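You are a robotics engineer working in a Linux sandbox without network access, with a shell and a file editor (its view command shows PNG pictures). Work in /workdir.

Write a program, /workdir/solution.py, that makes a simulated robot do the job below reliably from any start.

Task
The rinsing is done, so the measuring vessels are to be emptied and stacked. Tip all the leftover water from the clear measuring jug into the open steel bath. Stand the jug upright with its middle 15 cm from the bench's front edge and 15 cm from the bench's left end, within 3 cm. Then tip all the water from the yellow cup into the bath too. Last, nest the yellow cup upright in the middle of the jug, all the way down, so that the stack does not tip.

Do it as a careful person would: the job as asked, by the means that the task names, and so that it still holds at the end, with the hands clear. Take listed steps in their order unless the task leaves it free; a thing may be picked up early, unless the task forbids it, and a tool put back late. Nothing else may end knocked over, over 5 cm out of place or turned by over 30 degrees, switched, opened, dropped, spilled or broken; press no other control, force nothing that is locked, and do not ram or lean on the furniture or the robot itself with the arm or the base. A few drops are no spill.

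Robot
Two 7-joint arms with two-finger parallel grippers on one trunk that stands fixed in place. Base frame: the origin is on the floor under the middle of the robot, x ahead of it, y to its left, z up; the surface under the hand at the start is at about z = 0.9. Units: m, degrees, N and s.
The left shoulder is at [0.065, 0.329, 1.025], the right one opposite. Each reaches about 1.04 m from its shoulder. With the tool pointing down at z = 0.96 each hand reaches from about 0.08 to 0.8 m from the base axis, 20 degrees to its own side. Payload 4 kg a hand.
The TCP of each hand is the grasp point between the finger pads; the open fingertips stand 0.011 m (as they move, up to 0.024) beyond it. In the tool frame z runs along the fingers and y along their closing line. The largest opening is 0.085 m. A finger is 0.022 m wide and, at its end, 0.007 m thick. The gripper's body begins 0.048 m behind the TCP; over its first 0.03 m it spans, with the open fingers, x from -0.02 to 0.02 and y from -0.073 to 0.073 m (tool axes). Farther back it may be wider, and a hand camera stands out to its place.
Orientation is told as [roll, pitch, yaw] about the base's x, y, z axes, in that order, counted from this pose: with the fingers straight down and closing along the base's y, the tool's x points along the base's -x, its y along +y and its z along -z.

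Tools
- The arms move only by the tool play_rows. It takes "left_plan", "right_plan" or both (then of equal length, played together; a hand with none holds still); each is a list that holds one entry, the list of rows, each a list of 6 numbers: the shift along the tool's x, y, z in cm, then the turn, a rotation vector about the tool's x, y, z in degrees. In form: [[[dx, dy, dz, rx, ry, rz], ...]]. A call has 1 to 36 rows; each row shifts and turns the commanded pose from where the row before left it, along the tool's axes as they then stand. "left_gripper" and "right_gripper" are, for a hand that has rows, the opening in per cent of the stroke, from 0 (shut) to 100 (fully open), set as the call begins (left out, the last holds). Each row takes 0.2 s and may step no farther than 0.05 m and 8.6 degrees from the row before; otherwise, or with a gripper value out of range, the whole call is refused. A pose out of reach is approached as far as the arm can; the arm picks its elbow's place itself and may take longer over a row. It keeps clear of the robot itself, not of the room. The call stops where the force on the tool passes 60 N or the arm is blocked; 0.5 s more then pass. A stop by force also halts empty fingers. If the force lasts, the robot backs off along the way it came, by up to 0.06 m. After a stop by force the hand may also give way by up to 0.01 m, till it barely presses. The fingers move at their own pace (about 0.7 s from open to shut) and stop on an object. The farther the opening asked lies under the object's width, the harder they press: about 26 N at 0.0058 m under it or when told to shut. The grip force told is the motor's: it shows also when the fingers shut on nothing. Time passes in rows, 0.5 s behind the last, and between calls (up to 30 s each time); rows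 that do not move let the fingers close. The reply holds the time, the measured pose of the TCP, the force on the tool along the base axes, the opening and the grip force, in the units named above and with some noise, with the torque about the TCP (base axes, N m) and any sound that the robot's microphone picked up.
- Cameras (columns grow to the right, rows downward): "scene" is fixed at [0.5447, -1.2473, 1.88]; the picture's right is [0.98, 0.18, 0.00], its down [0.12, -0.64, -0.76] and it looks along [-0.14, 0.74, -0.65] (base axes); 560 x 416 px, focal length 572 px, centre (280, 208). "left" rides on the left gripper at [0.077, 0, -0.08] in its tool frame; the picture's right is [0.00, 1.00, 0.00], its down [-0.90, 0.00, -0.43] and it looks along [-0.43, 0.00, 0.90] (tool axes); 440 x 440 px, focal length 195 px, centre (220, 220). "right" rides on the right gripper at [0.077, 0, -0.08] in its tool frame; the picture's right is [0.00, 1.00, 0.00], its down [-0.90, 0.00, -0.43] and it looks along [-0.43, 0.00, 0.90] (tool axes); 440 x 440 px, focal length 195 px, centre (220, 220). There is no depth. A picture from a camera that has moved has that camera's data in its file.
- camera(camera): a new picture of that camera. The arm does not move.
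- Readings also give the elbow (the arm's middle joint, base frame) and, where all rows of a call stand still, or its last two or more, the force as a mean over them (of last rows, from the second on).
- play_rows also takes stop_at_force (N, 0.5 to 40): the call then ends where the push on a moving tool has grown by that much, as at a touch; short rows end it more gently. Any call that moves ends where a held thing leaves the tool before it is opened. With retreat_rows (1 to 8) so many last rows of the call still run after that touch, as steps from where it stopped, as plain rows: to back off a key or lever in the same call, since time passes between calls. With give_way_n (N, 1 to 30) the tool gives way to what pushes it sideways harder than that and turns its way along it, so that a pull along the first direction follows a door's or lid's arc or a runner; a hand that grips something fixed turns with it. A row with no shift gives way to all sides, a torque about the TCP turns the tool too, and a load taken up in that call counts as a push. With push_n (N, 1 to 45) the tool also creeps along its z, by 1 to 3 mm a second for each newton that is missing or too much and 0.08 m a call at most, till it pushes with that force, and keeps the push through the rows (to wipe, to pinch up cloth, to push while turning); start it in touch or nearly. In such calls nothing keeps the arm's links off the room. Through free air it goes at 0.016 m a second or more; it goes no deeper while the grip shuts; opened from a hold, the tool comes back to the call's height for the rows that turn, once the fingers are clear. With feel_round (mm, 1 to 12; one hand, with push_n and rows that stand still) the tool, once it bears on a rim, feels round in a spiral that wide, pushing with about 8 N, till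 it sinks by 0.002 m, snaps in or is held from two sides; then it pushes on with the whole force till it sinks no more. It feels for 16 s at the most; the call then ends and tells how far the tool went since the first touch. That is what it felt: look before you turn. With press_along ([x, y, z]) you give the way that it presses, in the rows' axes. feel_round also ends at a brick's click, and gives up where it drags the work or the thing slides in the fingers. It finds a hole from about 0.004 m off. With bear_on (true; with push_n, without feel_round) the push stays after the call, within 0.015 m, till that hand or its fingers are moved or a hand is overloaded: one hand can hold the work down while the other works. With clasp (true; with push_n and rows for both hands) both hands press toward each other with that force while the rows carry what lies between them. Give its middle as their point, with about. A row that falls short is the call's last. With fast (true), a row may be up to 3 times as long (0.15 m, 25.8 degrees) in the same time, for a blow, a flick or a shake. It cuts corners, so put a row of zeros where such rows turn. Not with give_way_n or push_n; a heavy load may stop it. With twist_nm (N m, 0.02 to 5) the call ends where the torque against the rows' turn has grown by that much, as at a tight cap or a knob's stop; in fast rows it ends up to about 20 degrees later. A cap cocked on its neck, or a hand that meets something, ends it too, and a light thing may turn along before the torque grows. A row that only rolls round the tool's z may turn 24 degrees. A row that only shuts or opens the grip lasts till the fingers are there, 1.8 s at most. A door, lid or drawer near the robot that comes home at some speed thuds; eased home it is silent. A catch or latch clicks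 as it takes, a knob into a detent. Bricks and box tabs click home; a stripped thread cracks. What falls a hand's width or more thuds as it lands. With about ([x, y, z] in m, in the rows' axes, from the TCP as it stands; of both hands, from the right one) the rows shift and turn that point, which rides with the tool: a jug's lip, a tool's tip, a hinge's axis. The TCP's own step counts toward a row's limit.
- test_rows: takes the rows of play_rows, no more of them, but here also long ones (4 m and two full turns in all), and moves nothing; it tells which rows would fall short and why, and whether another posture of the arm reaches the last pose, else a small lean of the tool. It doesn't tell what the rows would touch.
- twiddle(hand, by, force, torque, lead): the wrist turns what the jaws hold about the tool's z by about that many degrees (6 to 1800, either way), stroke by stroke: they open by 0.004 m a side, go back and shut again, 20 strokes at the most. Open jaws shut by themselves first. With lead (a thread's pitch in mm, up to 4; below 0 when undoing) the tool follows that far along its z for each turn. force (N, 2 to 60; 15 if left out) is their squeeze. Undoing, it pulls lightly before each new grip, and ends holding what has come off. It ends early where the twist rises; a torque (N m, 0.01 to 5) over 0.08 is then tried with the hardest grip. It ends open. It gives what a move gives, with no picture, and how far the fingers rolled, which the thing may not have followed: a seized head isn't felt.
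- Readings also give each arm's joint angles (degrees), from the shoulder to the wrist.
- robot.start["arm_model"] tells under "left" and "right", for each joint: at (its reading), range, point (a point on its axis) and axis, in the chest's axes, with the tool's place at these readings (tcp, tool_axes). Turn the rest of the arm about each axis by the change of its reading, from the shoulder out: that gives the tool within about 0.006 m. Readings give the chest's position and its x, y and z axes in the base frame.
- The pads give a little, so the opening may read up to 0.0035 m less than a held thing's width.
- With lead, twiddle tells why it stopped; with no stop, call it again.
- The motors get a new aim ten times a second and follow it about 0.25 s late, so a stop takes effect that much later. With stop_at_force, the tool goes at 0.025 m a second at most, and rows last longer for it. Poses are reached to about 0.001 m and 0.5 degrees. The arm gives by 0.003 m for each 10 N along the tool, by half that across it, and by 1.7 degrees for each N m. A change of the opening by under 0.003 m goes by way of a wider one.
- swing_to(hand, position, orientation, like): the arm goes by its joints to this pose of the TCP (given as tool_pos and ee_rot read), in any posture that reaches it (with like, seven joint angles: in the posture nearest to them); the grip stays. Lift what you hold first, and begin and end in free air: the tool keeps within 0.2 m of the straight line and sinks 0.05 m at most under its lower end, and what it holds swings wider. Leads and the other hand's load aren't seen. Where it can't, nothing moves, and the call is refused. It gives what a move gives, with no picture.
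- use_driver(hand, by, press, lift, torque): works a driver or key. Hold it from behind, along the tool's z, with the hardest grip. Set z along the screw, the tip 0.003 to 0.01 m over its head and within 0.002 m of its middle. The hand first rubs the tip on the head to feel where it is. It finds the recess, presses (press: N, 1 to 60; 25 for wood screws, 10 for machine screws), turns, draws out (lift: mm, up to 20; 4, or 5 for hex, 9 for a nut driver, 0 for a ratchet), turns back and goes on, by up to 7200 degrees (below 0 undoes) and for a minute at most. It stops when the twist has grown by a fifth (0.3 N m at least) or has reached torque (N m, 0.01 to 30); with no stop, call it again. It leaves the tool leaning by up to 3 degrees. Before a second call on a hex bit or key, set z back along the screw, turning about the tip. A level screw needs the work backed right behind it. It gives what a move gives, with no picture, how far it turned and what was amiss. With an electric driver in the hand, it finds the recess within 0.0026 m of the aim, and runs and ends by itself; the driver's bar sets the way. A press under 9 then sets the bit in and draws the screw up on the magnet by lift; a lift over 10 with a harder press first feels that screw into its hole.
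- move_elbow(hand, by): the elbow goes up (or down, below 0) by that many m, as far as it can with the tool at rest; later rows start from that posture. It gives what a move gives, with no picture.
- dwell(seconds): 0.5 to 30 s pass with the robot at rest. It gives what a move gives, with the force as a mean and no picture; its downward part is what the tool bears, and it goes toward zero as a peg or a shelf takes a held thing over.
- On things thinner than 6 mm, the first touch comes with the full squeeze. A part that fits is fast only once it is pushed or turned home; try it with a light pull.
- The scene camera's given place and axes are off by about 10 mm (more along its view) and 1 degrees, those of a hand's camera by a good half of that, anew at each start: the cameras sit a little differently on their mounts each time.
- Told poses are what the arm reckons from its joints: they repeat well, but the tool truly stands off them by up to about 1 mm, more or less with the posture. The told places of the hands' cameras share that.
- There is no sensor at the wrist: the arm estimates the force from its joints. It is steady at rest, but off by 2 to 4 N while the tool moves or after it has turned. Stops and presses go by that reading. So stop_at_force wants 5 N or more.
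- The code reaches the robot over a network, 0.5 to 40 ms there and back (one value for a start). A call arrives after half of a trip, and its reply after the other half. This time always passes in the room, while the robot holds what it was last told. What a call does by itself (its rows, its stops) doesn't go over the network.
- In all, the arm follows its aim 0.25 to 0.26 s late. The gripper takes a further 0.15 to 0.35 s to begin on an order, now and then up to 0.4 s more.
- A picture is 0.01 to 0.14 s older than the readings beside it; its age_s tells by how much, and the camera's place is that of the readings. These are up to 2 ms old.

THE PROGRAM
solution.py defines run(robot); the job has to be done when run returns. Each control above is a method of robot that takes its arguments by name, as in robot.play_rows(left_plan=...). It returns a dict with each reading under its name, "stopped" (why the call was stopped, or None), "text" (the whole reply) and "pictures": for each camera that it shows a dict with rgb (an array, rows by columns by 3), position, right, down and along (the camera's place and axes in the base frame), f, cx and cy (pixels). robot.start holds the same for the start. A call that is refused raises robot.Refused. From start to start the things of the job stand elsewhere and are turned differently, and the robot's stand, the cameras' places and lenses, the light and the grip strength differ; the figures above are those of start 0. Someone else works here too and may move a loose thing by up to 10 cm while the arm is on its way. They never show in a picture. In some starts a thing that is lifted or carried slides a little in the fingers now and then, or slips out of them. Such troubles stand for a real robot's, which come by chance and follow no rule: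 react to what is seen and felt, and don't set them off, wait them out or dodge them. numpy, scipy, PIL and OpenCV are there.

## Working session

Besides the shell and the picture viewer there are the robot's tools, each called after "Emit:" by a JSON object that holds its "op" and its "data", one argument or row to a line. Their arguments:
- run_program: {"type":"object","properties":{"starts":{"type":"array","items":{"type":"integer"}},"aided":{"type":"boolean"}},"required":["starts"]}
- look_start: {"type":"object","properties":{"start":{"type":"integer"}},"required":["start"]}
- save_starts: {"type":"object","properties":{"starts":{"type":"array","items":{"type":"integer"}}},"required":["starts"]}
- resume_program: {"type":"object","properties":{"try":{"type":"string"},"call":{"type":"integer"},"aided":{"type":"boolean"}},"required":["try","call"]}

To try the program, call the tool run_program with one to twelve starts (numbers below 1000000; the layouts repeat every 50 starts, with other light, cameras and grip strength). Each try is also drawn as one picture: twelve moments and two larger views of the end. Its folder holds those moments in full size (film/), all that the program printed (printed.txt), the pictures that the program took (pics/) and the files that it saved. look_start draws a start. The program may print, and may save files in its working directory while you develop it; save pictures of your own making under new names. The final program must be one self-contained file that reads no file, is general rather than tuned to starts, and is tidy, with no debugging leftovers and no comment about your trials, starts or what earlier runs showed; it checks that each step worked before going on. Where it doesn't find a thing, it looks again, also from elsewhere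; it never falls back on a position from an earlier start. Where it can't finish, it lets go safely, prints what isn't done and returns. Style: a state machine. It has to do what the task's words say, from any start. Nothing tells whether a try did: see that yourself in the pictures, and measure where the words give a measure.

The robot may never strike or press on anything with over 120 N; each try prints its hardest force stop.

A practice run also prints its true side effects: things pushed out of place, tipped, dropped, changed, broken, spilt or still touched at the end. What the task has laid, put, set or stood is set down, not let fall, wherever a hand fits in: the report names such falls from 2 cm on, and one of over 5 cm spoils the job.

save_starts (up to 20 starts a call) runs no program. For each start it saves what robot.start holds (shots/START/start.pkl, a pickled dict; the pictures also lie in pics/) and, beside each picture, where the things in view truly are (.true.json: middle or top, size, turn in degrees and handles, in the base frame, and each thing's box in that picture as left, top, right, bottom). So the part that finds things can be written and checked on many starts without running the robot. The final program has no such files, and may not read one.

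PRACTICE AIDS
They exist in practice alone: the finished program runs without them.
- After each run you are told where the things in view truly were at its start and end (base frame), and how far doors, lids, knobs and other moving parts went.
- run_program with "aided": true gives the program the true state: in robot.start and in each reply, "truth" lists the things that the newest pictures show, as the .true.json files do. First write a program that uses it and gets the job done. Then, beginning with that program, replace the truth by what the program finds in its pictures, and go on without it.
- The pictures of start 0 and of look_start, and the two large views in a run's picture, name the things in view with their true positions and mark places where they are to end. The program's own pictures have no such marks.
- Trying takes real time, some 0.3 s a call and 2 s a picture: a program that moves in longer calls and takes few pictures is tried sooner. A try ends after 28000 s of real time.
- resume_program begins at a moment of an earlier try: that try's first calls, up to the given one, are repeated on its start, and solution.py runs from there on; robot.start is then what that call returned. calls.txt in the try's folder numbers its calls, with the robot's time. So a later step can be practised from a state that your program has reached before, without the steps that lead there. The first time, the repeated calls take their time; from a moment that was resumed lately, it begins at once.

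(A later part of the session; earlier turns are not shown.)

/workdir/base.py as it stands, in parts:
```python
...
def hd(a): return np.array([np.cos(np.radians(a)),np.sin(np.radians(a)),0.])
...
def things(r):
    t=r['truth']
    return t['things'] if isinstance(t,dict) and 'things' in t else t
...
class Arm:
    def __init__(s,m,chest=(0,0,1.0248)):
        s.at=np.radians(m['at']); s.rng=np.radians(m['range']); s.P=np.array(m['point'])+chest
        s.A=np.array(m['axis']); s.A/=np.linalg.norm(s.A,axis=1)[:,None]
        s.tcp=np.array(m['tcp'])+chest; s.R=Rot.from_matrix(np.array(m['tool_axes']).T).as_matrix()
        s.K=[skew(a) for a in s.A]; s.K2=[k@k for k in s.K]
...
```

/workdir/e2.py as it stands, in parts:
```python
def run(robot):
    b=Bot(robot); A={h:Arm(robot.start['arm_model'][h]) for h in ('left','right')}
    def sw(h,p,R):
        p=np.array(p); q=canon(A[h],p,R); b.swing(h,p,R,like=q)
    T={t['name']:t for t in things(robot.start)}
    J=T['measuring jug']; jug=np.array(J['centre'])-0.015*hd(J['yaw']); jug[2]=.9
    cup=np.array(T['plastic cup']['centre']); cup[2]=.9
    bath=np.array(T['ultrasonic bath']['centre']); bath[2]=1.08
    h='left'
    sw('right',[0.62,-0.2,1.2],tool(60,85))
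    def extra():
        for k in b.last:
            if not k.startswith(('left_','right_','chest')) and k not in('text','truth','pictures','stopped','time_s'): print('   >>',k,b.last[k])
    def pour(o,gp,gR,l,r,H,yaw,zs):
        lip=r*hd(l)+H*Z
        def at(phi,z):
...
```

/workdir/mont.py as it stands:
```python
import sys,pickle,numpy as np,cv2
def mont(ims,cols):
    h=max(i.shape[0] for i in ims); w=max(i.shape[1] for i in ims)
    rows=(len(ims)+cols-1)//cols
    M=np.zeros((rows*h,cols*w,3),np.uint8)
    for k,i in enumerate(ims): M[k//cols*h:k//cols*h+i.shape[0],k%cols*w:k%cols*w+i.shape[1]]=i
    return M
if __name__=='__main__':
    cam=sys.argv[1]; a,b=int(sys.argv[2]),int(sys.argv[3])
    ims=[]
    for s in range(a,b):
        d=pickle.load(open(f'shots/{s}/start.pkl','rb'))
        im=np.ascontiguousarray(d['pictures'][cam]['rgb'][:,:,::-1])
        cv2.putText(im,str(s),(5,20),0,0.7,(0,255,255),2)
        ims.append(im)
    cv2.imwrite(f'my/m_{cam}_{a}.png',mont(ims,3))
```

```bash
cd /workdir; grep -v 'measuring' runs/006_start23/printed.txt | head -20 | sed -e "s/ r \[.*\] w/ w/; s/ q \[.*//; s/'name': //; s/the force on.*got//" | cut -c1-170; python3 - <<'E'
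from vis import *
shots=pickle.load(open('runs/006_start23/shots.pkl','rb'))
ims=[list(s['pictures'].values())[0]['rgb'][:,:440,::-1] for s in shots]
print(len(ims))
cv2.imwrite('my/a.png',mont([ims[i] for i in (3,7,9,10,12,13)],3))
for t in things(shots[-1])+things(shots[9]):
    if 'bench' in t['name']: print(t)
E
```

```text
 t 111.6 stop None p [0.3874, 0.2955, 1.076] w 0.0389 0.0
 t 114.3 stop None p [0.6008, -0.2058, 1.051] w 0.0851 0.0
grip t 116.4 stop None p [0.601, -0.2061, 1.0508] w 0.0166 0.0
 t 117.9 stop None p [0.6008, -0.2058, 1.0068] w 0.0166 0.1
grip t 119.6 stop None p [0.6008, -0.2058, 1.0069] w 0.0503 0.0
    {'plastic cup', 'centre': [0.6, -0.205, 0.951], 'yaw': -2.0, 'tilt': 0, 'foot_top_z': [0.901, 1.001]}
 t 120.6 stop None p [0.6016, -0.2065, 1.0208] w 0.0503 0.0
    {'plastic cup', 'centre': [0.601, -0.206, 0.965], 'yaw': -2.0, 'tilt': 0, 'foot_top_z': [0.915, 1.015]}
 t 121.5 stop None p [0.6005, -0.2055, 1.0074] w 0.0503 0.1
grip t 123.4 stop None p [0.6004, -0.2055, 1.0076] w 0.0166 0.2
 t 124.3 stop None p [0.601, -0.2061, 1.0505] w 0.0166 0.0
grip t 126.2 stop None p [0.601, -0.2063, 1.0505] w 0.0851 0.1
    {'plastic cup', 'centre': [0.599, -0.205, 0.95], 'yaw': -3.0, 'tilt': 0, 'foot_top_z': [0.9, 1.0]}
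 t 127.8 stop None p [0.5994, -0.2049, 1.007] w 0.0851 0.0
grip t 129.5 stop None p [0.5994, -0.2049, 1.0074] w 0.0729 37.8
    {'plastic cup', 'centre': [0.598, -0.204, 0.95], 'yaw': -3.0, 'tilt': 0, 'foot_top_z': [0.9, 1.0]}
 t 131.6 stop None p [0.5994, -0.2043, 1.1598] w 0.0729 38.1
    {'plastic cup', 'centre': [0.598, -0.204, 1.102], 'yaw': -3.0, 'tilt': 0, 'foot_top_z': [1.052, 1.152]}
 t 135.6 stop None p [0.4507, 0.0942, 1.1686] w 0.0729 37.3
    {'plastic cup', 'centre': [0.458, 0.102, 1.113], 'yaw': -4.0, 'tilt': 12, 'foot_top_z': [1.053, 1.172]}
14
```

View /workdir/my/a.png

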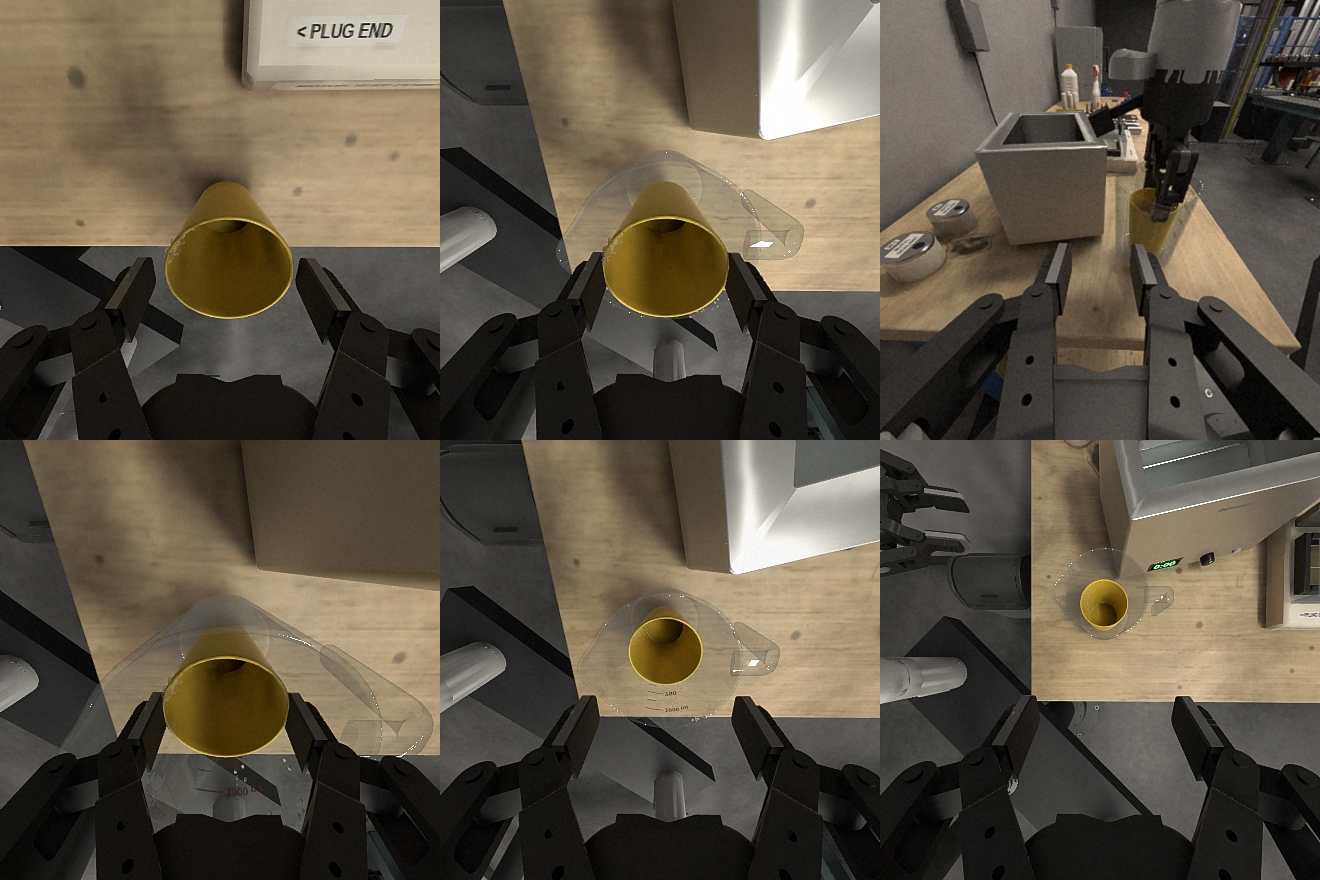

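```bash
cd /workdir
python3 - <<'E'
from vis import *
rows=[]
for s in range(40):
    d=pickle.load(open(f'shots/{s}/start.pkl','rb')); row=[]
    for c in ('scene','left','right'):
        im=cv2.GaussianBlur(d['pictures'][c]['rgb'].astype(np.float32),(0,0),1)+4
        ok=im.mean(2)>45
        a=np.log(im[...,0]/im[...,2])[ok]; g=np.log(im[...,1]/np.sqrt(im[...,0]*im[...,2]))[ok]
        H,_,_=np.histogram2d(g,a,bins=(40,130),range=((-.15,.25),(-.3,1.0)))
        H=np.clip(np.log1p(H)*28,0,255).astype(np.uint8); H=cv2.applyColorMap(H,cv2.COLORMAP_JET); H[:,30]=255; H[:,80]=160; H[0]=255;H[:,0]=0
        row.append(H)
    rows.append(np.hstack(row))
top=mont(rows,4)
shots=pickle.load(open('runs/004_start14/shots.pkl','rb'))[0]; s2=pickle.load(open('runs/005_start23/shots.pkl','rb')); s3=pickle.load(open('runs/006_start23/shots.pkl','rb'))
ims=[]
for s in (shots[0],shots[1],shots[4],shots[11],s2[17],s2[18],s3[7],s3[13]):
    im=cv2.GaussianBlur(list(s['pictures'].values())[0]['rgb'].astype(np.float32),(0,0),1)+4
    ims.append(cv2.applyColorMap(np.clip((np.log(im[...,0]/im[...,2])+.1)*280,0,255).astype(np.uint8),cv2.COLORMAP_TURBO)[:340,25:415])
cv2.imwrite('my/a.png',np.vstack([top,mont(ims,4)]))
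E
```

```text
(no output)
```

View /workdir/my/a.png

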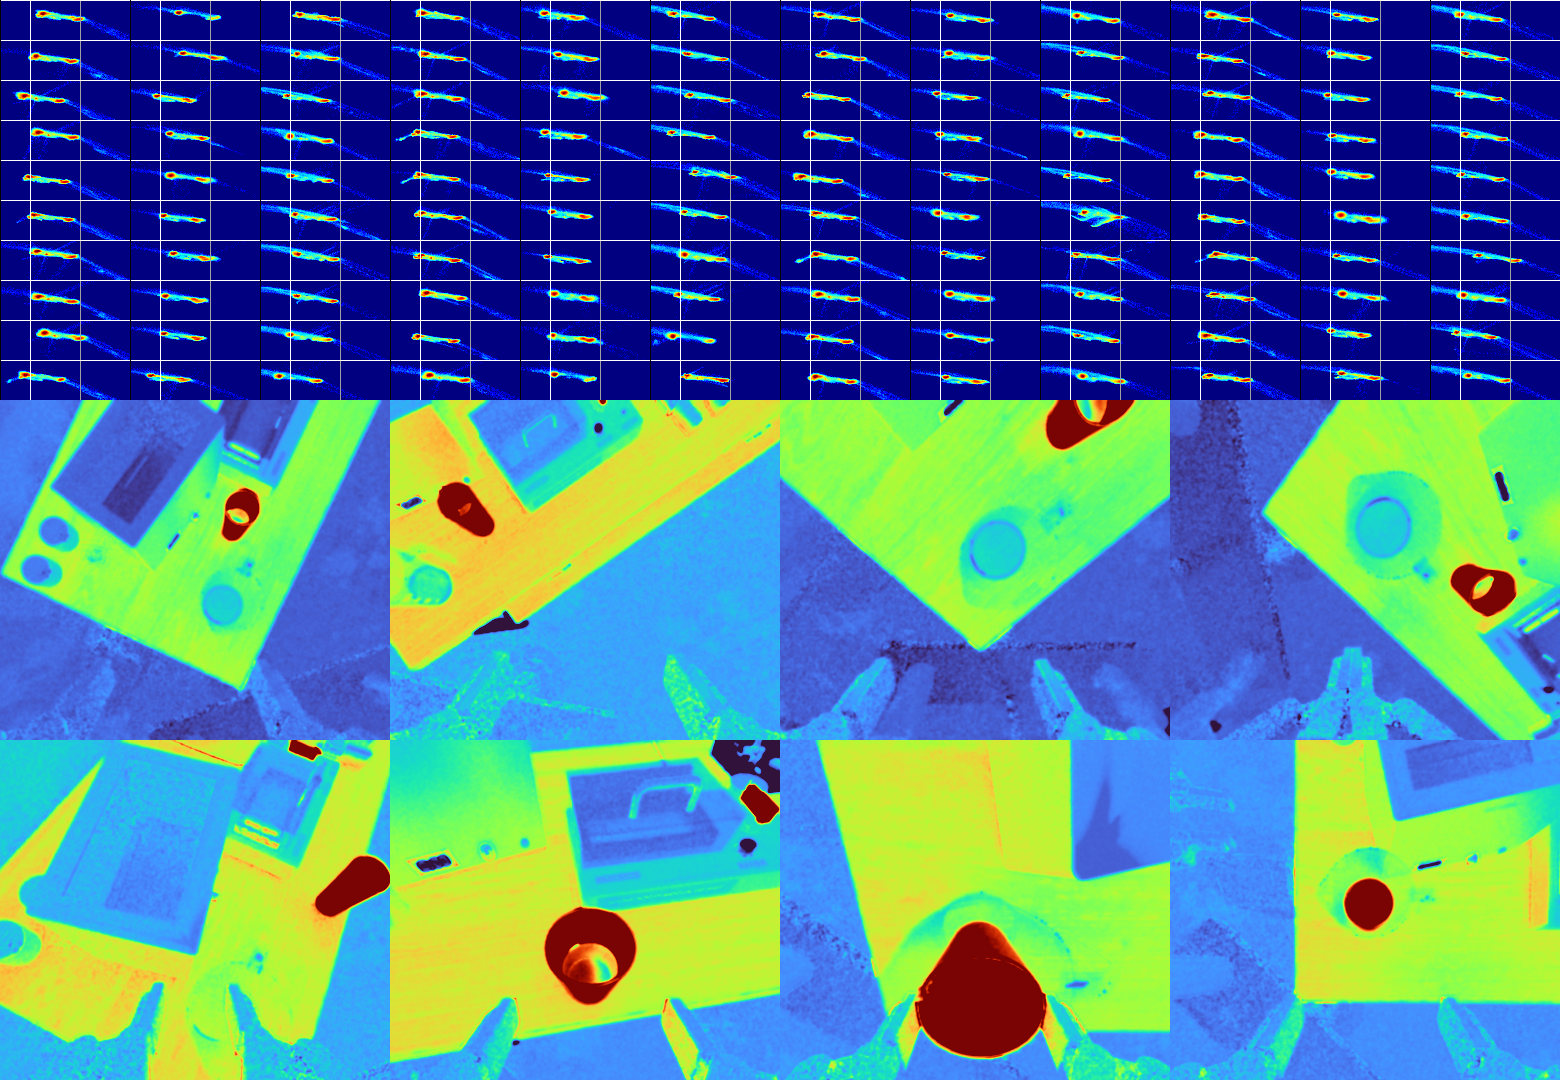

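```bash
cd /workdir; mkdir -p src; cat > src/a_geom.py <<'E'
"""Empty the measuring jug and the yellow cup into the bath, then stack them.

Lengths are in metres and angles in degrees. A pose is a 4 x 4 matrix in the
base frame; most functions also take stacks of poses. A vessel's own frame has
its origin in the middle of its foot, z along its axis and, for the jug, x
toward the handle.
"""
from dataclasses import dataclass
from enum import Enum, auto
from itertools import combinations, product

import cv2
import numpy as np
from scipy import ndimage
from scipy.optimize import least_squares, minimize
from scipy.spatial.transform import Rotation

X, Y, Z = np.eye(3)
HANDS = ("left", "right")

BENCH_Z = 0.9
BENCH_DEPTH = 0.7
WORK_LENGTH = 1.2                   # the part of the bench that is searched
GOAL = np.array([0.15, 0.15])       # from the left end and from the front edge

BATH_OUTER = np.array([0.129, 0.085])       # half sizes of the top frame
BATH_OPENING = np.array([0.105, 0.060])
BATH_BULK = np.array([0.135, 0.100])        # with the knob, on either side
BATH_TOP = BENCH_Z + 0.18

STROKE = 0.085
TOOL_DOWN = np.diag([-1.0, 1.0, -1.0])      # the tool's axes at zero roll, pitch and yaw
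EYE = np.array([0.077, 0.0, -0.08])         # the hand camera in the tool frame
EYE_SQUINT = 25.5                           # it looks this far toward the fingers


# ------------------------------------------------------------------ geometry

def unit(v):
    return v / np.maximum(np.linalg.norm(v, axis=-1, keepdims=True), 1e-12)


def heading(angle):
    """The level unit vector at this angle from x."""
    a = np.radians(angle)
    return np.stack([np.cos(a), np.sin(a), np.zeros_like(a)], -1)


def bearing(v):
    return np.degrees(np.arctan2(v[..., 1], v[..., 0]))


def wrap(angle):
    return (angle + 180.0) % 360.0 - 180.0


def shift(v):
    v = np.asarray(v, float)
    pose = np.broadcast_to(np.eye(4), v.shape[:-1] + (4, 4)).copy()
    pose[..., :3, 3] = v
    return pose


def turn(axis, angle=1.0):
    vector = np.radians(angle)[..., None] * np.asarray(axis, float)
    pose = shift(np.zeros_like(vector))
    matrices = Rotation.from_rotvec(vector.reshape(-1, 3)).as_matrix()
    pose[..., :3, :3] = matrices.reshape(vector.shape + (3,))
    return pose


def inverse(pose):
    return np.linalg.inv(pose)


def origin(pose):
    return pose[..., :3, 3]


def yaw_of(pose):
    return bearing(pose[..., :3, 0])


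def tilt_of(pose):
    return np.degrees(np.arccos(np.clip(pose[..., 2, 2], -1, 1)))


def transform(pose, points):
    return points @ np.swapaxes(pose[..., :3, :3], -1, -2) + pose[..., None, :3, 3]


def standing(x, y, yaw=0.0):
    """The pose of a thing that stands upright on the bench."""
    return shift(np.stack(np.broadcast_arrays(x, y, BENCH_Z), -1)) @ turn(Z, yaw)


def apart(a, b):
    """The level distance between two poses."""
    return np.linalg.norm((origin(a) - origin(b))[..., :2], axis=-1)


def difference(a, b):
    """Shift and rotation vector that lead from pose a to pose b, in a's axes."""
    step = inverse(a) @ b
    return origin(step), Rotation.from_matrix(step[..., :3, :3]).as_rotvec(degrees=True)


def between(a, b, share):
    move, spin = difference(a, b)
    share = np.asarray(share, float)
    return a @ shift(share[..., None] * move) @ turn(spin, share)


def subdivide(keys, step, step_turn):
    """The path through the key poses in steps no longer than those given."""
    path = [keys[0]]
    for a, b in zip(keys, keys[1:]):
        move, spin = map(np.linalg.norm, difference(a, b))
        if move > 1e-5 or spin > 1e-3:
            count = int(np.ceil(max(move / step, spin / step_turn)))
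            path.extend(between(a, b, np.arange(1, count + 1) / count))
    return np.array(path)


def ring(radius, height, count):
    return radius * heading(np.arange(count) * 360.0 / count) + height * Z


def grid(*axes):
    """Every combination of the values, as one flat array for each axis."""
    return [a.ravel().astype(float) for a in np.meshgrid(*axes, indexing="ij")]


def balls(centres, radius):
    centres = np.asarray(centres, float)
    return np.concatenate([centres, np.full(centres.shape[:-1] + (1,), radius)], -1)


def carry_balls(pose, shape):
    """A shape made of balls (x, y, z, radius), moved by a pose."""
    centres = transform(pose, shape[:, :3])
    return np.concatenate([centres, np.broadcast_to(shape[:, 3:], centres.shape[:-1] + (1,))], -1)


# ------------------------------------------------------------------- vessels

@dataclass(frozen=True, eq=False)
class Vessel:
    name: str
    foot: float             # radius at the foot
    rim: float              # radius at the rim
    height: float
    dry_tilt: float         # no water runs out up to this tilt
    handle: np.ndarray      # balls
    spout: np.ndarray       # balls

    def radius(self, height):
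        return self.foot + (self.rim - self.foot) * np.clip(height / self.height, 0, 1)

    def outline(self, count=48):
        return np.vstack([ring(self.foot, 0.0, count), ring(self.rim, self.height, count)])

    def shape(self):
        wall = [ring(self.radius(h), h, 12) for h in np.linspace(0, self.height, 3)]
        return np.vstack([balls(np.vstack(wall), 0.002), self.handle, self.spout])


NO_BALLS = np.zeros((0, 4))
JUG = Vessel("jug", 0.05, 0.06, 0.145, 45.0,
             balls([[0.072, 0, 0.128]] + [[0.093, 0, z] for z in (0.125, 0.098, 0.07, 0.045)], 0.012),
             balls([[0.067, 0, 0.142]], 0.005))
CUP = Vessel("cup", 0.027, 0.0365, 0.1, 32.0, NO_BALLS, NO_BALLS)
JUG_FLOOR = 0.004


# ---------------------------------------------------------------------- arms

def fingertip_reach(width):
    """How far the fingertips stand beyond the TCP at this opening."""
    return float(np.interp(width, [0.0, 0.03, 0.056, 0.074, STROKE], [0.024, 0.023, 0.0197, 0.015, 0.011]))


def hand_shape(width):
    """Balls round the fingers, the gripper, its cameras and the wrist, in the tool frame."""
    tip, half = fingertip_reach(width), width / 2
    shape = [[0, 0, -0.072, 0.028], [0.083, 0, -0.096, 0.027],
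             [-0.042, 0, -0.093, 0.022], [-0.042, 0, -0.115, 0.022],
             [0, 0, -0.125, 0.043], [0, 0, -0.165, 0.044], [0, 0, -0.21, 0.046],
             [0, 0, -0.26, 0.052], [0, 0, -0.309, 0.06]]
    for side in (-1, 1):
        shape += [[0, side * (half + 0.004), tip - 0.009, 0.012],
                  [0, side * (half + 0.006), tip - 0.028, 0.012],
                  [0, side * (half + 0.016), tip - 0.054, 0.018],
                  [0, side * (0.047 + 0.3 * half), tip - 0.086, 0.02],
                  [0, side * 0.018, -0.088, 0.028],
                  [0.06, side * 0.025, -0.158, 0.028]]
    return np.array(shape)


class Arm:
    """Kinematics of one arm; joint angles are in radians here."""

    LIMIT_MARGIN = np.radians(2.5)
    REACH_MARGIN = 0.008

    def __init__(self, model, chest):
        self.known = np.radians(model["at"])
        self.low, self.high = np.radians(model["range"]).T + [[self.LIMIT_MARGIN], [-self.LIMIT_MARGIN]]
        self.points = transform(chest, np.array(model["point"]))
        self.axes = unit(np.array(model["axis"]) @ chest[:3, :3].T)
        self.cross = np.cross(np.eye(3), self.axes[:, None])
        tool = shift(model["tcp"])
        tool[:3, :3] = Rotation.from_matrix(np.transpose(model["tool_axes"])).as_matrix()
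        self.tool = chest @ tool
        upright, points, axes = self.forward(np.zeros(7))
        self.upright_axes = upright[:3, :3]
        self.signs = np.sign(axes[:, 1] + axes[:, 2])
        self.shoulder = np.array([*points[0, :2], points[1, 2]])
        self.upper, self.fore, self.hand = np.diff([*points[[1, 3, 5], 2], upright[2, 3]])

    def forward(self, q):
        """The tool's pose and each joint's place and axis."""
        chain = shift(np.zeros(q.shape[:-1] + (3,)))
        points, axes = [], []
        for i, (point, axis, cross) in enumerate(zip(self.points, self.axes, self.cross)):
            points.append(chain[..., :3, :3] @ point + origin(chain))
            axes.append(chain[..., :3, :3] @ axis)
            angle = (q[..., i] - self.known[i])[..., None, None]
            joint = np.eye(3) + np.sin(angle) * cross + (1 - np.cos(angle)) * (cross @ cross)
            chain[..., :3, :3] = chain[..., :3, :3] @ joint
            chain[..., :3, 3] = points[-1] - chain[..., :3, :3] @ point
        return chain @ self.tool, np.stack(points, -2), np.stack(axes, -2)

    def wrist(self, pose):
        """The wrist's place, from the shoulder."""
        return origin(pose) - self.hand * pose[..., :3, 2] - self.shoulder

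    def posture(self, pose):
        """The joint angles with the elbow on top, and the reach left over."""
        wrist = self.wrist(pose)
        span = np.linalg.norm(wrist, axis=-1)
        cosine = (span ** 2 - self.upper ** 2 - self.fore ** 2) / (2 * self.upper * self.fore)
        bend = np.arccos(np.clip(cosine, -1, 1))
        lean = np.arccos(wrist[..., 2] / span) - np.arctan2(
            self.fore * np.sin(bend), self.upper + self.fore * np.cos(bend))
        forearm = turn(Z, bearing(wrist)) @ turn(Y, np.degrees(lean + bend))
        m = np.swapaxes(forearm[..., :3, :3], -1, -2) @ pose[..., :3, :3] @ self.upright_axes.T
        q = np.stack([np.radians(bearing(wrist)), lean, np.zeros_like(lean), bend,
                      np.arctan2(m[..., 1, 2], m[..., 0, 2]), np.arccos(np.clip(m[..., 2, 2], -1, 1)),
                      np.arctan2(m[..., 2, 1], -m[..., 2, 0])], -1)
        return q * self.signs, self.upper + self.fore - self.REACH_MARGIN - span

    def strain(self, pose):
        """How awkward a pose is for the arm; infinite where it is out of reach."""
        q, spare = self.posture(pose)
        bend_left = np.degrees(np.minimum(self.high[3] - q[..., 3], self.high[5] - q[..., 5]))
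        off_axis = np.linalg.norm(self.wrist(pose)[..., :2], axis=-1)
        cost = (np.clip(1 - spare / 0.05, 0, 1) ** 2 + 0.6 * np.clip(1 - bend_left / 15, 0, 1) ** 2
                + np.clip(1 - off_axis / 0.15, 0, 1))
        return np.where((spare > 0) & (bend_left > 0), cost, np.inf)

    def follow(self, q, paths):
        """Joint angles along each path by least joint motion, and the worst miss on it."""
        lever = 0.3
        trail, worst = [], np.zeros(len(paths))
        for aim in np.swapaxes(paths, 0, 1):
            for _ in range(4):
                tool, points, axes = self.forward(q)
                spin = 0.5 * np.cross(tool[:, :3, :3], aim[:, :3, :3], axis=1).sum(2)
                error = np.hstack([origin(aim) - origin(tool), lever * spin])[..., None]
                columns = np.concatenate([np.cross(axes, origin(tool)[:, None] - points), lever * axes], -1)
                step = self._joint_step(columns, error)
                stuck = ((q >= self.high) & (step > 0)) | ((q <= self.low) & (step < 0))
                if stuck.any():
                    step = self._joint_step(columns * ~stuck[..., None], error)
                q = np.clip(q + np.clip(step, -0.25, 0.25), self.low, self.high)
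            worst = np.maximum(worst, np.linalg.norm(error[..., 0], axis=1))
            trail.append(q)
        return np.stack(trail, 1), worst

    @staticmethod
    def _joint_step(columns, error):
        normal = np.swapaxes(columns, 1, 2) @ columns + 1e-4 * np.eye(6)
        return (columns @ np.linalg.solve(normal, error))[..., 0]

    def links(self, q):
        """Balls round the upper arm and the forearm."""
        points = self.forward(q)[1]
        shoulder, elbow, wrist = (points[..., i, None, :] for i in (1, 3, 5))
        share = np.linspace(0, 1, 6, endpoint=False)[:, None]
        return balls(np.concatenate([shoulder + share * (elbow - shoulder),
                                     elbow + share * (wrist - elbow)], -2), 0.06)
E
cat > src/b_view.py <<'E'


# ------------------------------------------------------------------ pictures

class Camera:
    """What has been learnt about one camera: how it sits on its mount, and its colours."""

    TINTS = np.linspace(-0.4, 1.1, 151)

    def __init__(self, name):
        self.name = name
        self.mount = np.eye(4)
        self.counts = np.zeros(len(self.TINTS) - 1)

    def grey_and_wood(self, tints):
        """The two commonest tints seen so far: that of the grey room and that of the bench."""
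        self.counts += np.histogram(tints, self.TINTS)[0]
        often = ndimage.gaussian_filter1d(self.counts, 2) + 1
        middles = (self.TINTS[1:] + self.TINTS[:-1]) / 2
        gap = middles[None] - middles[:, None]
        pairs = np.outer(often, often) * ((gap > 0.28) & (gap < 0.62))
        return middles[list(np.unravel_index(pairs.argmax(), pairs.shape))]


class View:
    """One picture. Its warmth is 0 on grey things and 1 on bare wood, and falls behind clear plastic."""

    def __init__(self, camera, picture, robot_shape):
        self.camera = camera
        self.told = shift(picture["position"])
        self.told[:3, :3] = np.transpose([picture[key] for key in ("right", "down", "along")])
        self.focal = picture["f"]
        self.centre = np.array([picture["cx"], picture["cy"]]) - 0.5
        rgb = cv2.GaussianBlur(np.asarray(picture["rgb"], np.float32), (0, 0), 0.7) + 4
        red, green, blue = np.log(rgb).transpose(2, 0, 1)
        self.light = np.log(rgb.mean(2))
        self.open = ~self._hidden_by(robot_shape)
        grey, wood = camera.grey_and_wood((red - blue)[self.open & (self.light > np.log(35))])
        self.warmth = ((red - blue - grey) / (wood - grey)).astype(np.float32)
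        lit = self.light > np.log(28)
        self.wood = (np.abs(self.warmth - 1.08) < 0.34) & lit & self.open
        self.yellow = (self.warmth > 2) & (red - green < 0.7 * (green - blue)) & (red > np.log(30))
        self.amber = (rgb[..., 0] - np.exp(wood) * rgb[..., 2]).astype(np.float32)

    def _hidden_by(self, shape):
        rows, columns = np.indices(self.light.shape)
        rays = unit(self.rays(np.stack([columns, rows], -1))).astype(np.float32)
        hidden = np.zeros(self.light.shape, bool)
        for *centre, radius in shape:
            way = centre - self.eye
            distance = np.linalg.norm(way)
            radius += 0.004 + 0.01 * distance
            if distance > radius:
                hidden |= rays @ way.astype(np.float32) > np.sqrt(distance ** 2 - radius ** 2)
        return hidden

    @property
    def pose(self):
        return self.told @ self.camera.mount

    @property
    def eye(self):
        return origin(self.pose)

    def rays(self, pixels):
        flat = (pixels - self.centre) / self.focal
        return np.concatenate([flat, np.ones_like(flat[..., :1])], -1) @ self.pose[:3, :3].T

    def on_level(self, pixels, z):
        rays = self.rays(pixels)
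        return self.eye + rays * (z - self.eye[2]) / rays[..., 2:]

    def project(self, points):
        local = (points - self.eye) @ self.pose[:3, :3]
        pixels = self.centre + self.focal * local[..., :2] / np.maximum(local[..., 2:], 1e-4)
        return np.clip(pixels, -2e4, 2e4)

    @staticmethod
    def read(image, pixels):
        """The image's values at the pixels; 0 outside it."""
        return ndimage.map_coordinates(np.asarray(image, np.float32), [pixels[..., 1], pixels[..., 0]], order=1)

    def shows(self, pixels):
        return self.read(self.open, pixels) > 0.99

    def silhouette(self, points):
        """The pixels inside the convex outline of the points."""
        mask = np.zeros(self.light.shape, np.uint8)
        if ((points - self.eye) @ self.pose[:3, 2]).min() > 0.005:
            cv2.fillConvexPoly(mask, cv2.convexHull(np.round(self.project(points)).astype(np.int32)), 1)
        return mask > 0


def level_map(frame, low, high, cell, height=0.0):
    """A raster of points, rows along the frame's y and columns along its x."""
    x, y = np.meshgrid(np.arange(low[0], high[0], cell), np.arange(low[1], high[1], cell))
    return transform(frame, np.stack([x, y, np.full_like(x, height)], -1))


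def correlate(image, kernel):
    return cv2.filter2D(np.float32(image), -1, np.float32(kernel), borderType=cv2.BORDER_CONSTANT)


def peak(score):
    return np.unravel_index(score.argmax(), score.shape)


def climb(score, start, steps):
    """The nearest maximum of the score, and its height."""
    simplex = np.vstack([np.zeros(len(steps)), np.eye(len(steps))])
    found = minimize(lambda v: -score(start + v * steps), simplex[0], method="Nelder-Mead",
                     options={"initial_simplex": simplex, "xatol": 0.03, "fatol": 1e-3})
    return start + found.x * steps, -found.fun


# --------------------------------------------------------------------- bench

def find_bench(views):
    """The bench's rough frame: origin in the front left corner, x along the front edge, y to the back."""
    cell = 0.015
    points = level_map(standing(0, 0), (-0.6, -1.5), (1.7, 1.5), cell)
    wood, seen = np.zeros((2,) + points.shape[:2])
    for view in views:
        pixels = view.project(points)
        trust = 1.0 if view.camera.name == "scene" else 0.6
        wood += trust * view.read(view.wood, pixels)
        seen += trust * view.read(view.open, pixels)
    share = (wood / np.maximum(seen, 1e-3)) ** 2
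    wood, other = share * np.minimum(seen, 1), (1 - share) * np.minimum(seen, 1)
    half = np.array([WORK_LENGTH, BENCH_DEPTH]) / 2
    offsets = level_map(np.eye(4), (-0.9, -0.9), (0.901, 0.901), cell)
    best, frame = 0.05 / cell ** 2, None
    for yaw in range(-180, 180, 3):
        along, inward = offsets @ heading(yaw), offsets @ heading(yaw + 90)
        top = (np.abs(along) < half[0]) & (np.abs(inward) < half[1])
        beside = ~top & (along > -half[0] - 0.15) & (along < half[0]) & (np.abs(inward) < half[1] + 0.15)
        score = correlate(wood, 1.0 * top - 0.5 * beside) + correlate(other, 0.2 * beside - 0.3 * top)
        robot_in_front = points @ heading(yaw + 90) > 0
        at = peak(score * robot_in_front)
        if score[at] > best:
            best, frame = score[at], standing(*points[at][:2], yaw) @ shift([*-half, 0])
    return frame
E
cat > dev.py <<'E'
import glob,json,pickle,sys,time
exec(''.join(open(f).read() for f in sorted(glob.glob('/workdir/src/[a-y]_*.py'))))
from mont import mont
np.set_printoptions(precision=4,suppress=True,linewidth=170)
def arms_of(d):
    ch=shift(d['chest position']); ch[:3,:3]=np.transpose(d['chest axes'])
    return {h:Arm(d['arm_model'][h],ch) for h in HANDS}
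def shape_of(A,d):
    out=[]
    for h in HANDS:
        q=np.radians(d[h+'_joint angles']); out+=[A[h].links(q),carry_balls(A[h].forward(q)[0],hand_shape(d[h+'_width']))]
    return np.vstack(out)
def start_of(s): return pickle.load(open(f'/workdir/shots/{s}/start.pkl','rb'))
def truth_of(s): return json.load(open(f'/workdir/shots/{s}/pics/000_scene.true.json'))['things']
E
python3 - <<'E'
from dev import *
ims=[]
for s in range(40):
    d=start_of(s); A=arms_of(d); sh=shape_of(A,d); t=time.time()
    V=[View(Camera(c),p,sh) for c,p in d['pictures'].items()]; t1=time.time()
    B=find_bench(V); print(s,origin(B)[:2],round(float(yaw_of(B))),'%.2f %.2f'%(t1-t,time.time()-t1),end=' | ' if s%2==0 else '\n')
    if s in(0,4):
        for v,p in zip(V,d['pictures'].values()):
            im=p['rgb'][:,:,::-1].copy(); im[~v.open,0]=200; im[v.wood,1]=220; im[v.yellow]=(255,0,255); ims.append(cv2.resize(im,(260,220)))
cv2.imwrite('my/a.png',mont(ims,6))
for h in HANDS:
    q=np.radians([30,20,0,70,25,60,-40.]); T=A[h].forward(q)[0]; print(np.degrees(A[h].posture(T)[0]))
E
```

```text
0 [ 0.235 -0.09 ] -90 0.16 0.57 | 1 [0.2384 0.1217] -48 0.15 0.58
2 [0.2384 0.1067] -48 0.08 0.60 | 3 [0.2534 0.0767] -48 0.08 0.56
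4 [0.2197 0.1476] -57 0.08 0.56 | 5 [0.2804 0.186 ] -51 0.08 0.59
6 [0.2882 0.0718] -45 0.09 0.65 | 7 [0.1832 0.1168] -45 0.17 1.33
8 [0.2234 0.2417] -48 0.13 0.74 | 9 [0.2282 0.0568] -45 0.17 1.34
10 [0.2519 0.2396] -60 0.20 1.10 | 11 [0.2582 0.0718] -45 0.21 0.93
12 [0.2132 0.1618] -45 0.08 0.59 | 13 [0.1832 0.0868] -45 0.08 0.99
14 [0.2369 0.2096] -60 0.12 0.58 | 15 [0.1958 0.2107] -63 0.09 0.63
16 [0.2732 0.1168] -45 0.08 0.59 | 17 [0.2432 0.1018] -45 0.09 0.59
18 [0.1832 0.1018] -45 0.09 0.59 | 19 [0.2234 0.1067] -48 0.09 0.59
20 [0.2684 0.1367] -48 0.08 0.60 | 21 [0.1532 0.1168] -45 0.09 0.62
22 [0.2084 0.1517] -48 0.11 0.56 | 23 [0.2234 0.1217] -48 0.09 0.56
24 [0.2582 0.0718] -45 0.09 0.55 | 25 [0.2258 0.2407] -63 0.09 0.56
26 [0.325 0.3  ] -90 0.08 0.56 | 27 [0.2234 0.1967] -48 0.10 0.64
28 [0.2654 0.141 ] -51 0.15 0.57 | 29 [0.1682 0.1318] -45 0.08 0.56
30 [0.2132 0.0868] -45 0.08 0.56 | 31 [0.2384 0.0917] -48 0.08 0.56
32 [0.2582 0.0868] -45 0.08 0.56 | 33 [0.165 0.22 ] 0 0.08 0.57
34 [0.2582 0.0718] -45 0.08 0.57 | 35 [0.1682 0.1168] -45 0.08 0.58
36 [0.2534 0.1367] -48 0.08 0.68 | 37 [-0.0171  0.0791] -78 0.09 0.61
38 [0.2432 0.1018] -45 0.13 0.75 | 39 [0.2084 0.1367] -48 0.14 0.58
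[ 30.1679  19.9949   0.      70.0422  25.0988  60.0402 -40.1823]
[ 30.1518  19.9772  -0.      70.0475  25.08    60.0396 -40.1641]
```

View /workdir/my/a.png

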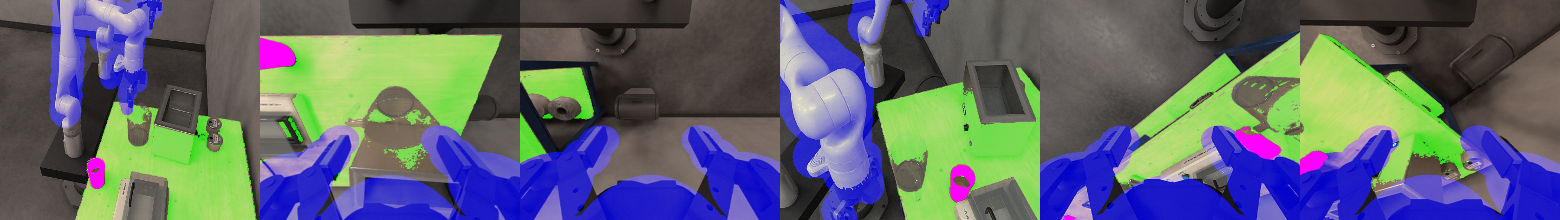

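```bash
cd /workdir; cat > src/m_body.py <<'E'


# ----------------------------------------------------------------- the robot

class Trouble(Exception):
    """A step did not go as planned."""


@dataclass(frozen=True)
class Pace:
    """The longest shift and turn of one row."""
    step: float
    turn: float


BRISK = Pace(0.04, 7.5)
STEADY = Pace(0.022, 5.0)
GENTLE = Pace(0.01, 3.0)
POURING = Pace(0.008, 1.6)
FEELING = Pace(0.0015, 1.0)


class Body:
    """The robot's controls and readings, in terms of poses."""

    MOST_ROWS = 36

    def __init__(self, robot):
        self.robot = robot
        self.readings = robot.start
        chest = shift(robot.start["chest position"])
        chest[:3, :3] = np.transpose(robot.start["chest axes"])
        self.arms = {hand: Arm(robot.start["arm_model"][hand], chest) for hand in HANDS}
        self.cameras = {name: Camera(name) for name in ("scene", *HANDS)}

    def pose(self, hand):
        pose = shift(self.readings[f"{hand}_tool_pos"])
        turned = Rotation.from_euler("xyz", self.readings[f"{hand}_ee_rot"], degrees=True)
        pose[:3, :3] = turned.as_matrix() @ TOOL_DOWN
        return pose

    def joints(self, hand):
        return np.radians(self.readings[f"{hand}_joint angles"])

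    def width(self, hand):
        return self.readings[f"{hand}_width"]

    def shape(self, hands=HANDS):
        return np.vstack([part for hand in hands for part in (
            self.arms[hand].links(self.joints(hand)),
            carry_balls(self.pose(hand), hand_shape(self.width(hand))))])

    def first_views(self):
        return [View(self.cameras[name], picture, self.shape())
                for name, picture in self.robot.start["pictures"].items()]

    def view(self, name):
        return View(self.cameras[name], self.robot.camera(camera=name)["pictures"][name], self.shape())

    def _call(self, control, **arguments):
        try:
            self.readings = control(**arguments)
        except self.robot.Refused as refusal:
            raise Trouble(f"the robot refused a move ({refusal})") from refusal
        return self.readings["stopped"]

    def _rows(self, hand, keys, pace):
        path = subdivide([self.pose(hand), *keys], pace.step, pace.turn)
        if len(path) < 2:
            return [[0.0] * 6]
        moves, spins = difference(path[:-1], path[1:])
        return np.hstack([100 * moves, spins]).tolist()

    def accepts(self, hand, keys):
        """Whether the arm can run through the key poses from where it is."""
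        try:
            reply = self.robot.test_rows(**{f"{hand}_plan": [self._rows(hand, keys, Pace(0.5, 60.0))]})
        except self.robot.Refused:
            return False
        return f"{hand} hand would fall short" not in reply

    def play(self, hand, keys, pace, **options):
        """Run through the key poses; returns why the arm stopped early, or None."""
        rows = self._rows(hand, keys, pace)
        for first in range(0, len(rows), self.MOST_ROWS):
            plan = {f"{hand}_plan": [rows[first:first + self.MOST_ROWS]]}
            stopped = self._call(self.robot.play_rows, **plan, **options)
            if stopped:
                return stopped
        return None

    def move(self, hand, keys, pace):
        self._check_arrival(hand, keys[-1], self.play(hand, keys, pace))

    def swing(self, hand, pose):
        """Go to a pose in free air and arrive with the elbow on top."""
        angles = Rotation.from_matrix(pose[:3, :3] @ TOOL_DOWN).as_euler("xyz", degrees=True)
        like = np.degrees(self.arms[hand].posture(pose)[0])
        stopped = self._call(self.robot.swing_to, hand=hand, position=origin(pose).tolist(),
                             orientation=angles.tolist(), like=like.tolist())
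        self._check_arrival(hand, pose, stopped)

    def _check_arrival(self, hand, pose, stopped):
        move, spin = map(np.linalg.norm, difference(self.pose(hand), pose))
        if stopped or move > 0.012 or spin > 4:
            raise Trouble(f"the {hand} hand did not arrive ({stopped or 'out of reach'})")

    def grip(self, hand, width):
        """Set the opening and return what it has come to."""
        still = {f"{hand}_plan": [[[0.0] * 6] * 3], f"{hand}_gripper": 100 * min(width / STROKE, 1.0)}
        self._call(self.robot.play_rows, **still)
        return self.width(hand)

    def wait(self, seconds):
        self._call(self.robot.dwell, seconds=seconds)
E
cat > src/k_room.py <<'E'


# ----------------------------------------------------------------- obstacles

SWING_Z = BATH_TOP + 0.1        # the TCP swings freely from this height on


class Room:
    """Where things are, and how far a shape keeps from them."""

    def __init__(self, bench):
        self.bench = bench
        self.bath = None
        self.clutter = None
        self.places = {}

    def beside_bath(self, centres):
        """The level distance from the bath's bulk; negative over it."""
        out = np.abs(transform(inverse(self.bath), centres)[..., :2]) - BATH_BULK
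        return np.linalg.norm(np.maximum(out, 0), axis=-1) + np.minimum(out.max(-1), 0)

    def gap(self, shape, ignore=()):
        """The least distance of each set of balls from the wall, the bath and the standing vessels."""
        centres, height = shape[..., :3], shape[..., 2]
        gaps = BENCH_DEPTH - 0.02 - transform(inverse(self.bench), centres)[..., 1]
        if self.bath is not None:
            gaps = np.minimum(gaps, self._from_post(self.beside_bath(centres), height - BATH_TOP))
        for vessel, place in self.places.items():
            if vessel not in ignore:
                local = transform(inverse(place), centres)
                beside = np.linalg.norm(local[..., :2], axis=-1) - vessel.radius(local[..., 2])
                gaps = np.minimum(gaps, self._from_post(beside, local[..., 2] - vessel.height))
                for *centre, radius in (*vessel.handle, *vessel.spout):
                    gaps = np.minimum(gaps, np.linalg.norm(local - centre, axis=-1) - radius)
        return (gaps - shape[..., 3]).min(-1)

    @staticmethod
    def _from_post(beside, above):
        outside = np.hypot(np.maximum(beside, 0), np.maximum(above, 0))
        return outside + np.minimum(np.maximum(beside, above), 0)


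def viewpoint(arm, room, target, eye, spin=0.0):
    """A pose in free air whose camera is as near as may be to the eye and faces the target, and its cost."""
    across = np.arange(-0.8, 0.81, 0.04)
    offsets = np.stack(grid(across, across, np.arange(-0.08, 0.09, 0.04)), -1)
    offsets = offsets[np.linalg.norm(eye + offsets - arm.shoulder, axis=1) < 1.0]
    along = unit(target - eye - offsets)
    right = unit(np.cross(along, heading(bearing(target - arm.shoulder)) + Z))
    camera = shift(eye + offsets)
    camera[:, :3, :3] = np.stack([np.cross(right, along), right, along], -1)
    poses = camera @ turn(Z, spin) @ turn(Y, EYE_SQUINT - 13) @ shift(-EYE)
    clear = room.gap(carry_balls(poses, hand_shape(STROKE))) > 0.08
    cost = 10 * np.linalg.norm(offsets, axis=1) + arm.strain(poses)
    cost[~clear | (poses[:, 2, 3] < SWING_Z)] = np.inf
    return poses[cost.argmin()], cost.min()
E
cat > col.py <<'E'

import pickle
def run(robot):
    body=Body(robot); log=[]
    def snap(tag,name):
        r=robot.camera(camera=name); log.append(dict(tag=tag,name=name,pic=r['pictures'][name],shape=body.shape(),truth=r['truth'],t=body.readings['time_s'],tool=body.pose(name) if name!='scene' else None))
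        for t in (r['truth']['things'] if isinstance(r['truth'],dict) else r['truth']):
            if 'centre' in t and t['name'] in ('measuring jug','plastic cup','ultrasonic bath'):
                o=T.get(t['name'])
                if o and (np.linalg.norm(np.subtract(o['centre'],t['centre']))>0.003): print('MOVED',tag,name,body.readings['time_s'],t['name'],o['centre'],o['yaw'],t['centre'],t['yaw'])
                T[t['name']]=t
    T={t['name']:t for t in (robot.start['truth']['things'] if isinstance(robot.start['truth'],dict) else robot.start['truth'])}
    for n,p in robot.start['pictures'].items(): log.append(dict(tag='start',name=n,pic=p,shape=body.shape(),truth=robot.start['truth'],t=0))
    room=Room(find_bench(body.first_views()))
    B=lambda x,y: transform(room.bench,np.array([[x,y,0.]]))[0]
    def park(h):
        a=body.arms[h]; body.swing(h,viewpoint(a,room,B(.3,.3),a.shoulder+0.42*heading(25*np.sign(a.shoulder[1]))+0.4*Z)[0])
    def look(tag,h,t,hgt,spin):
        try: body.swing(h,viewpoint(body.arms[h],room,t,t+hgt*Z,spin)[0]); snap(tag,h)
        except Trouble as e: print(tag,h,e)
    try:
        for h in HANDS:
            body.move(h,[shift(0.09*Z)@body.pose(h)],BRISK); park(h); snap('park',h)
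        snap('park','scene')
        for h in HANDS:
            for (x,y),spin in (((.15,.15),-55),((.35,.4),0),((.55,.15),55)): look('survey',h,B(x,y),.5,spin)
            park(h)
        for name,top in (('measuring jug',.07),('plastic cup',.05)):
            t=np.array(T[name]['centre']); h=min(HANDS,key=lambda h:viewpoint(body.arms[h],room,t,t+.33*Z)[1])
            look(name,h,t,.33,0); park(h)
    finally:
        pickle.dump(log,open('log.pkl','wb'))
E
cat src/*.py col.py > solution.py
```

```text
(no output)
```

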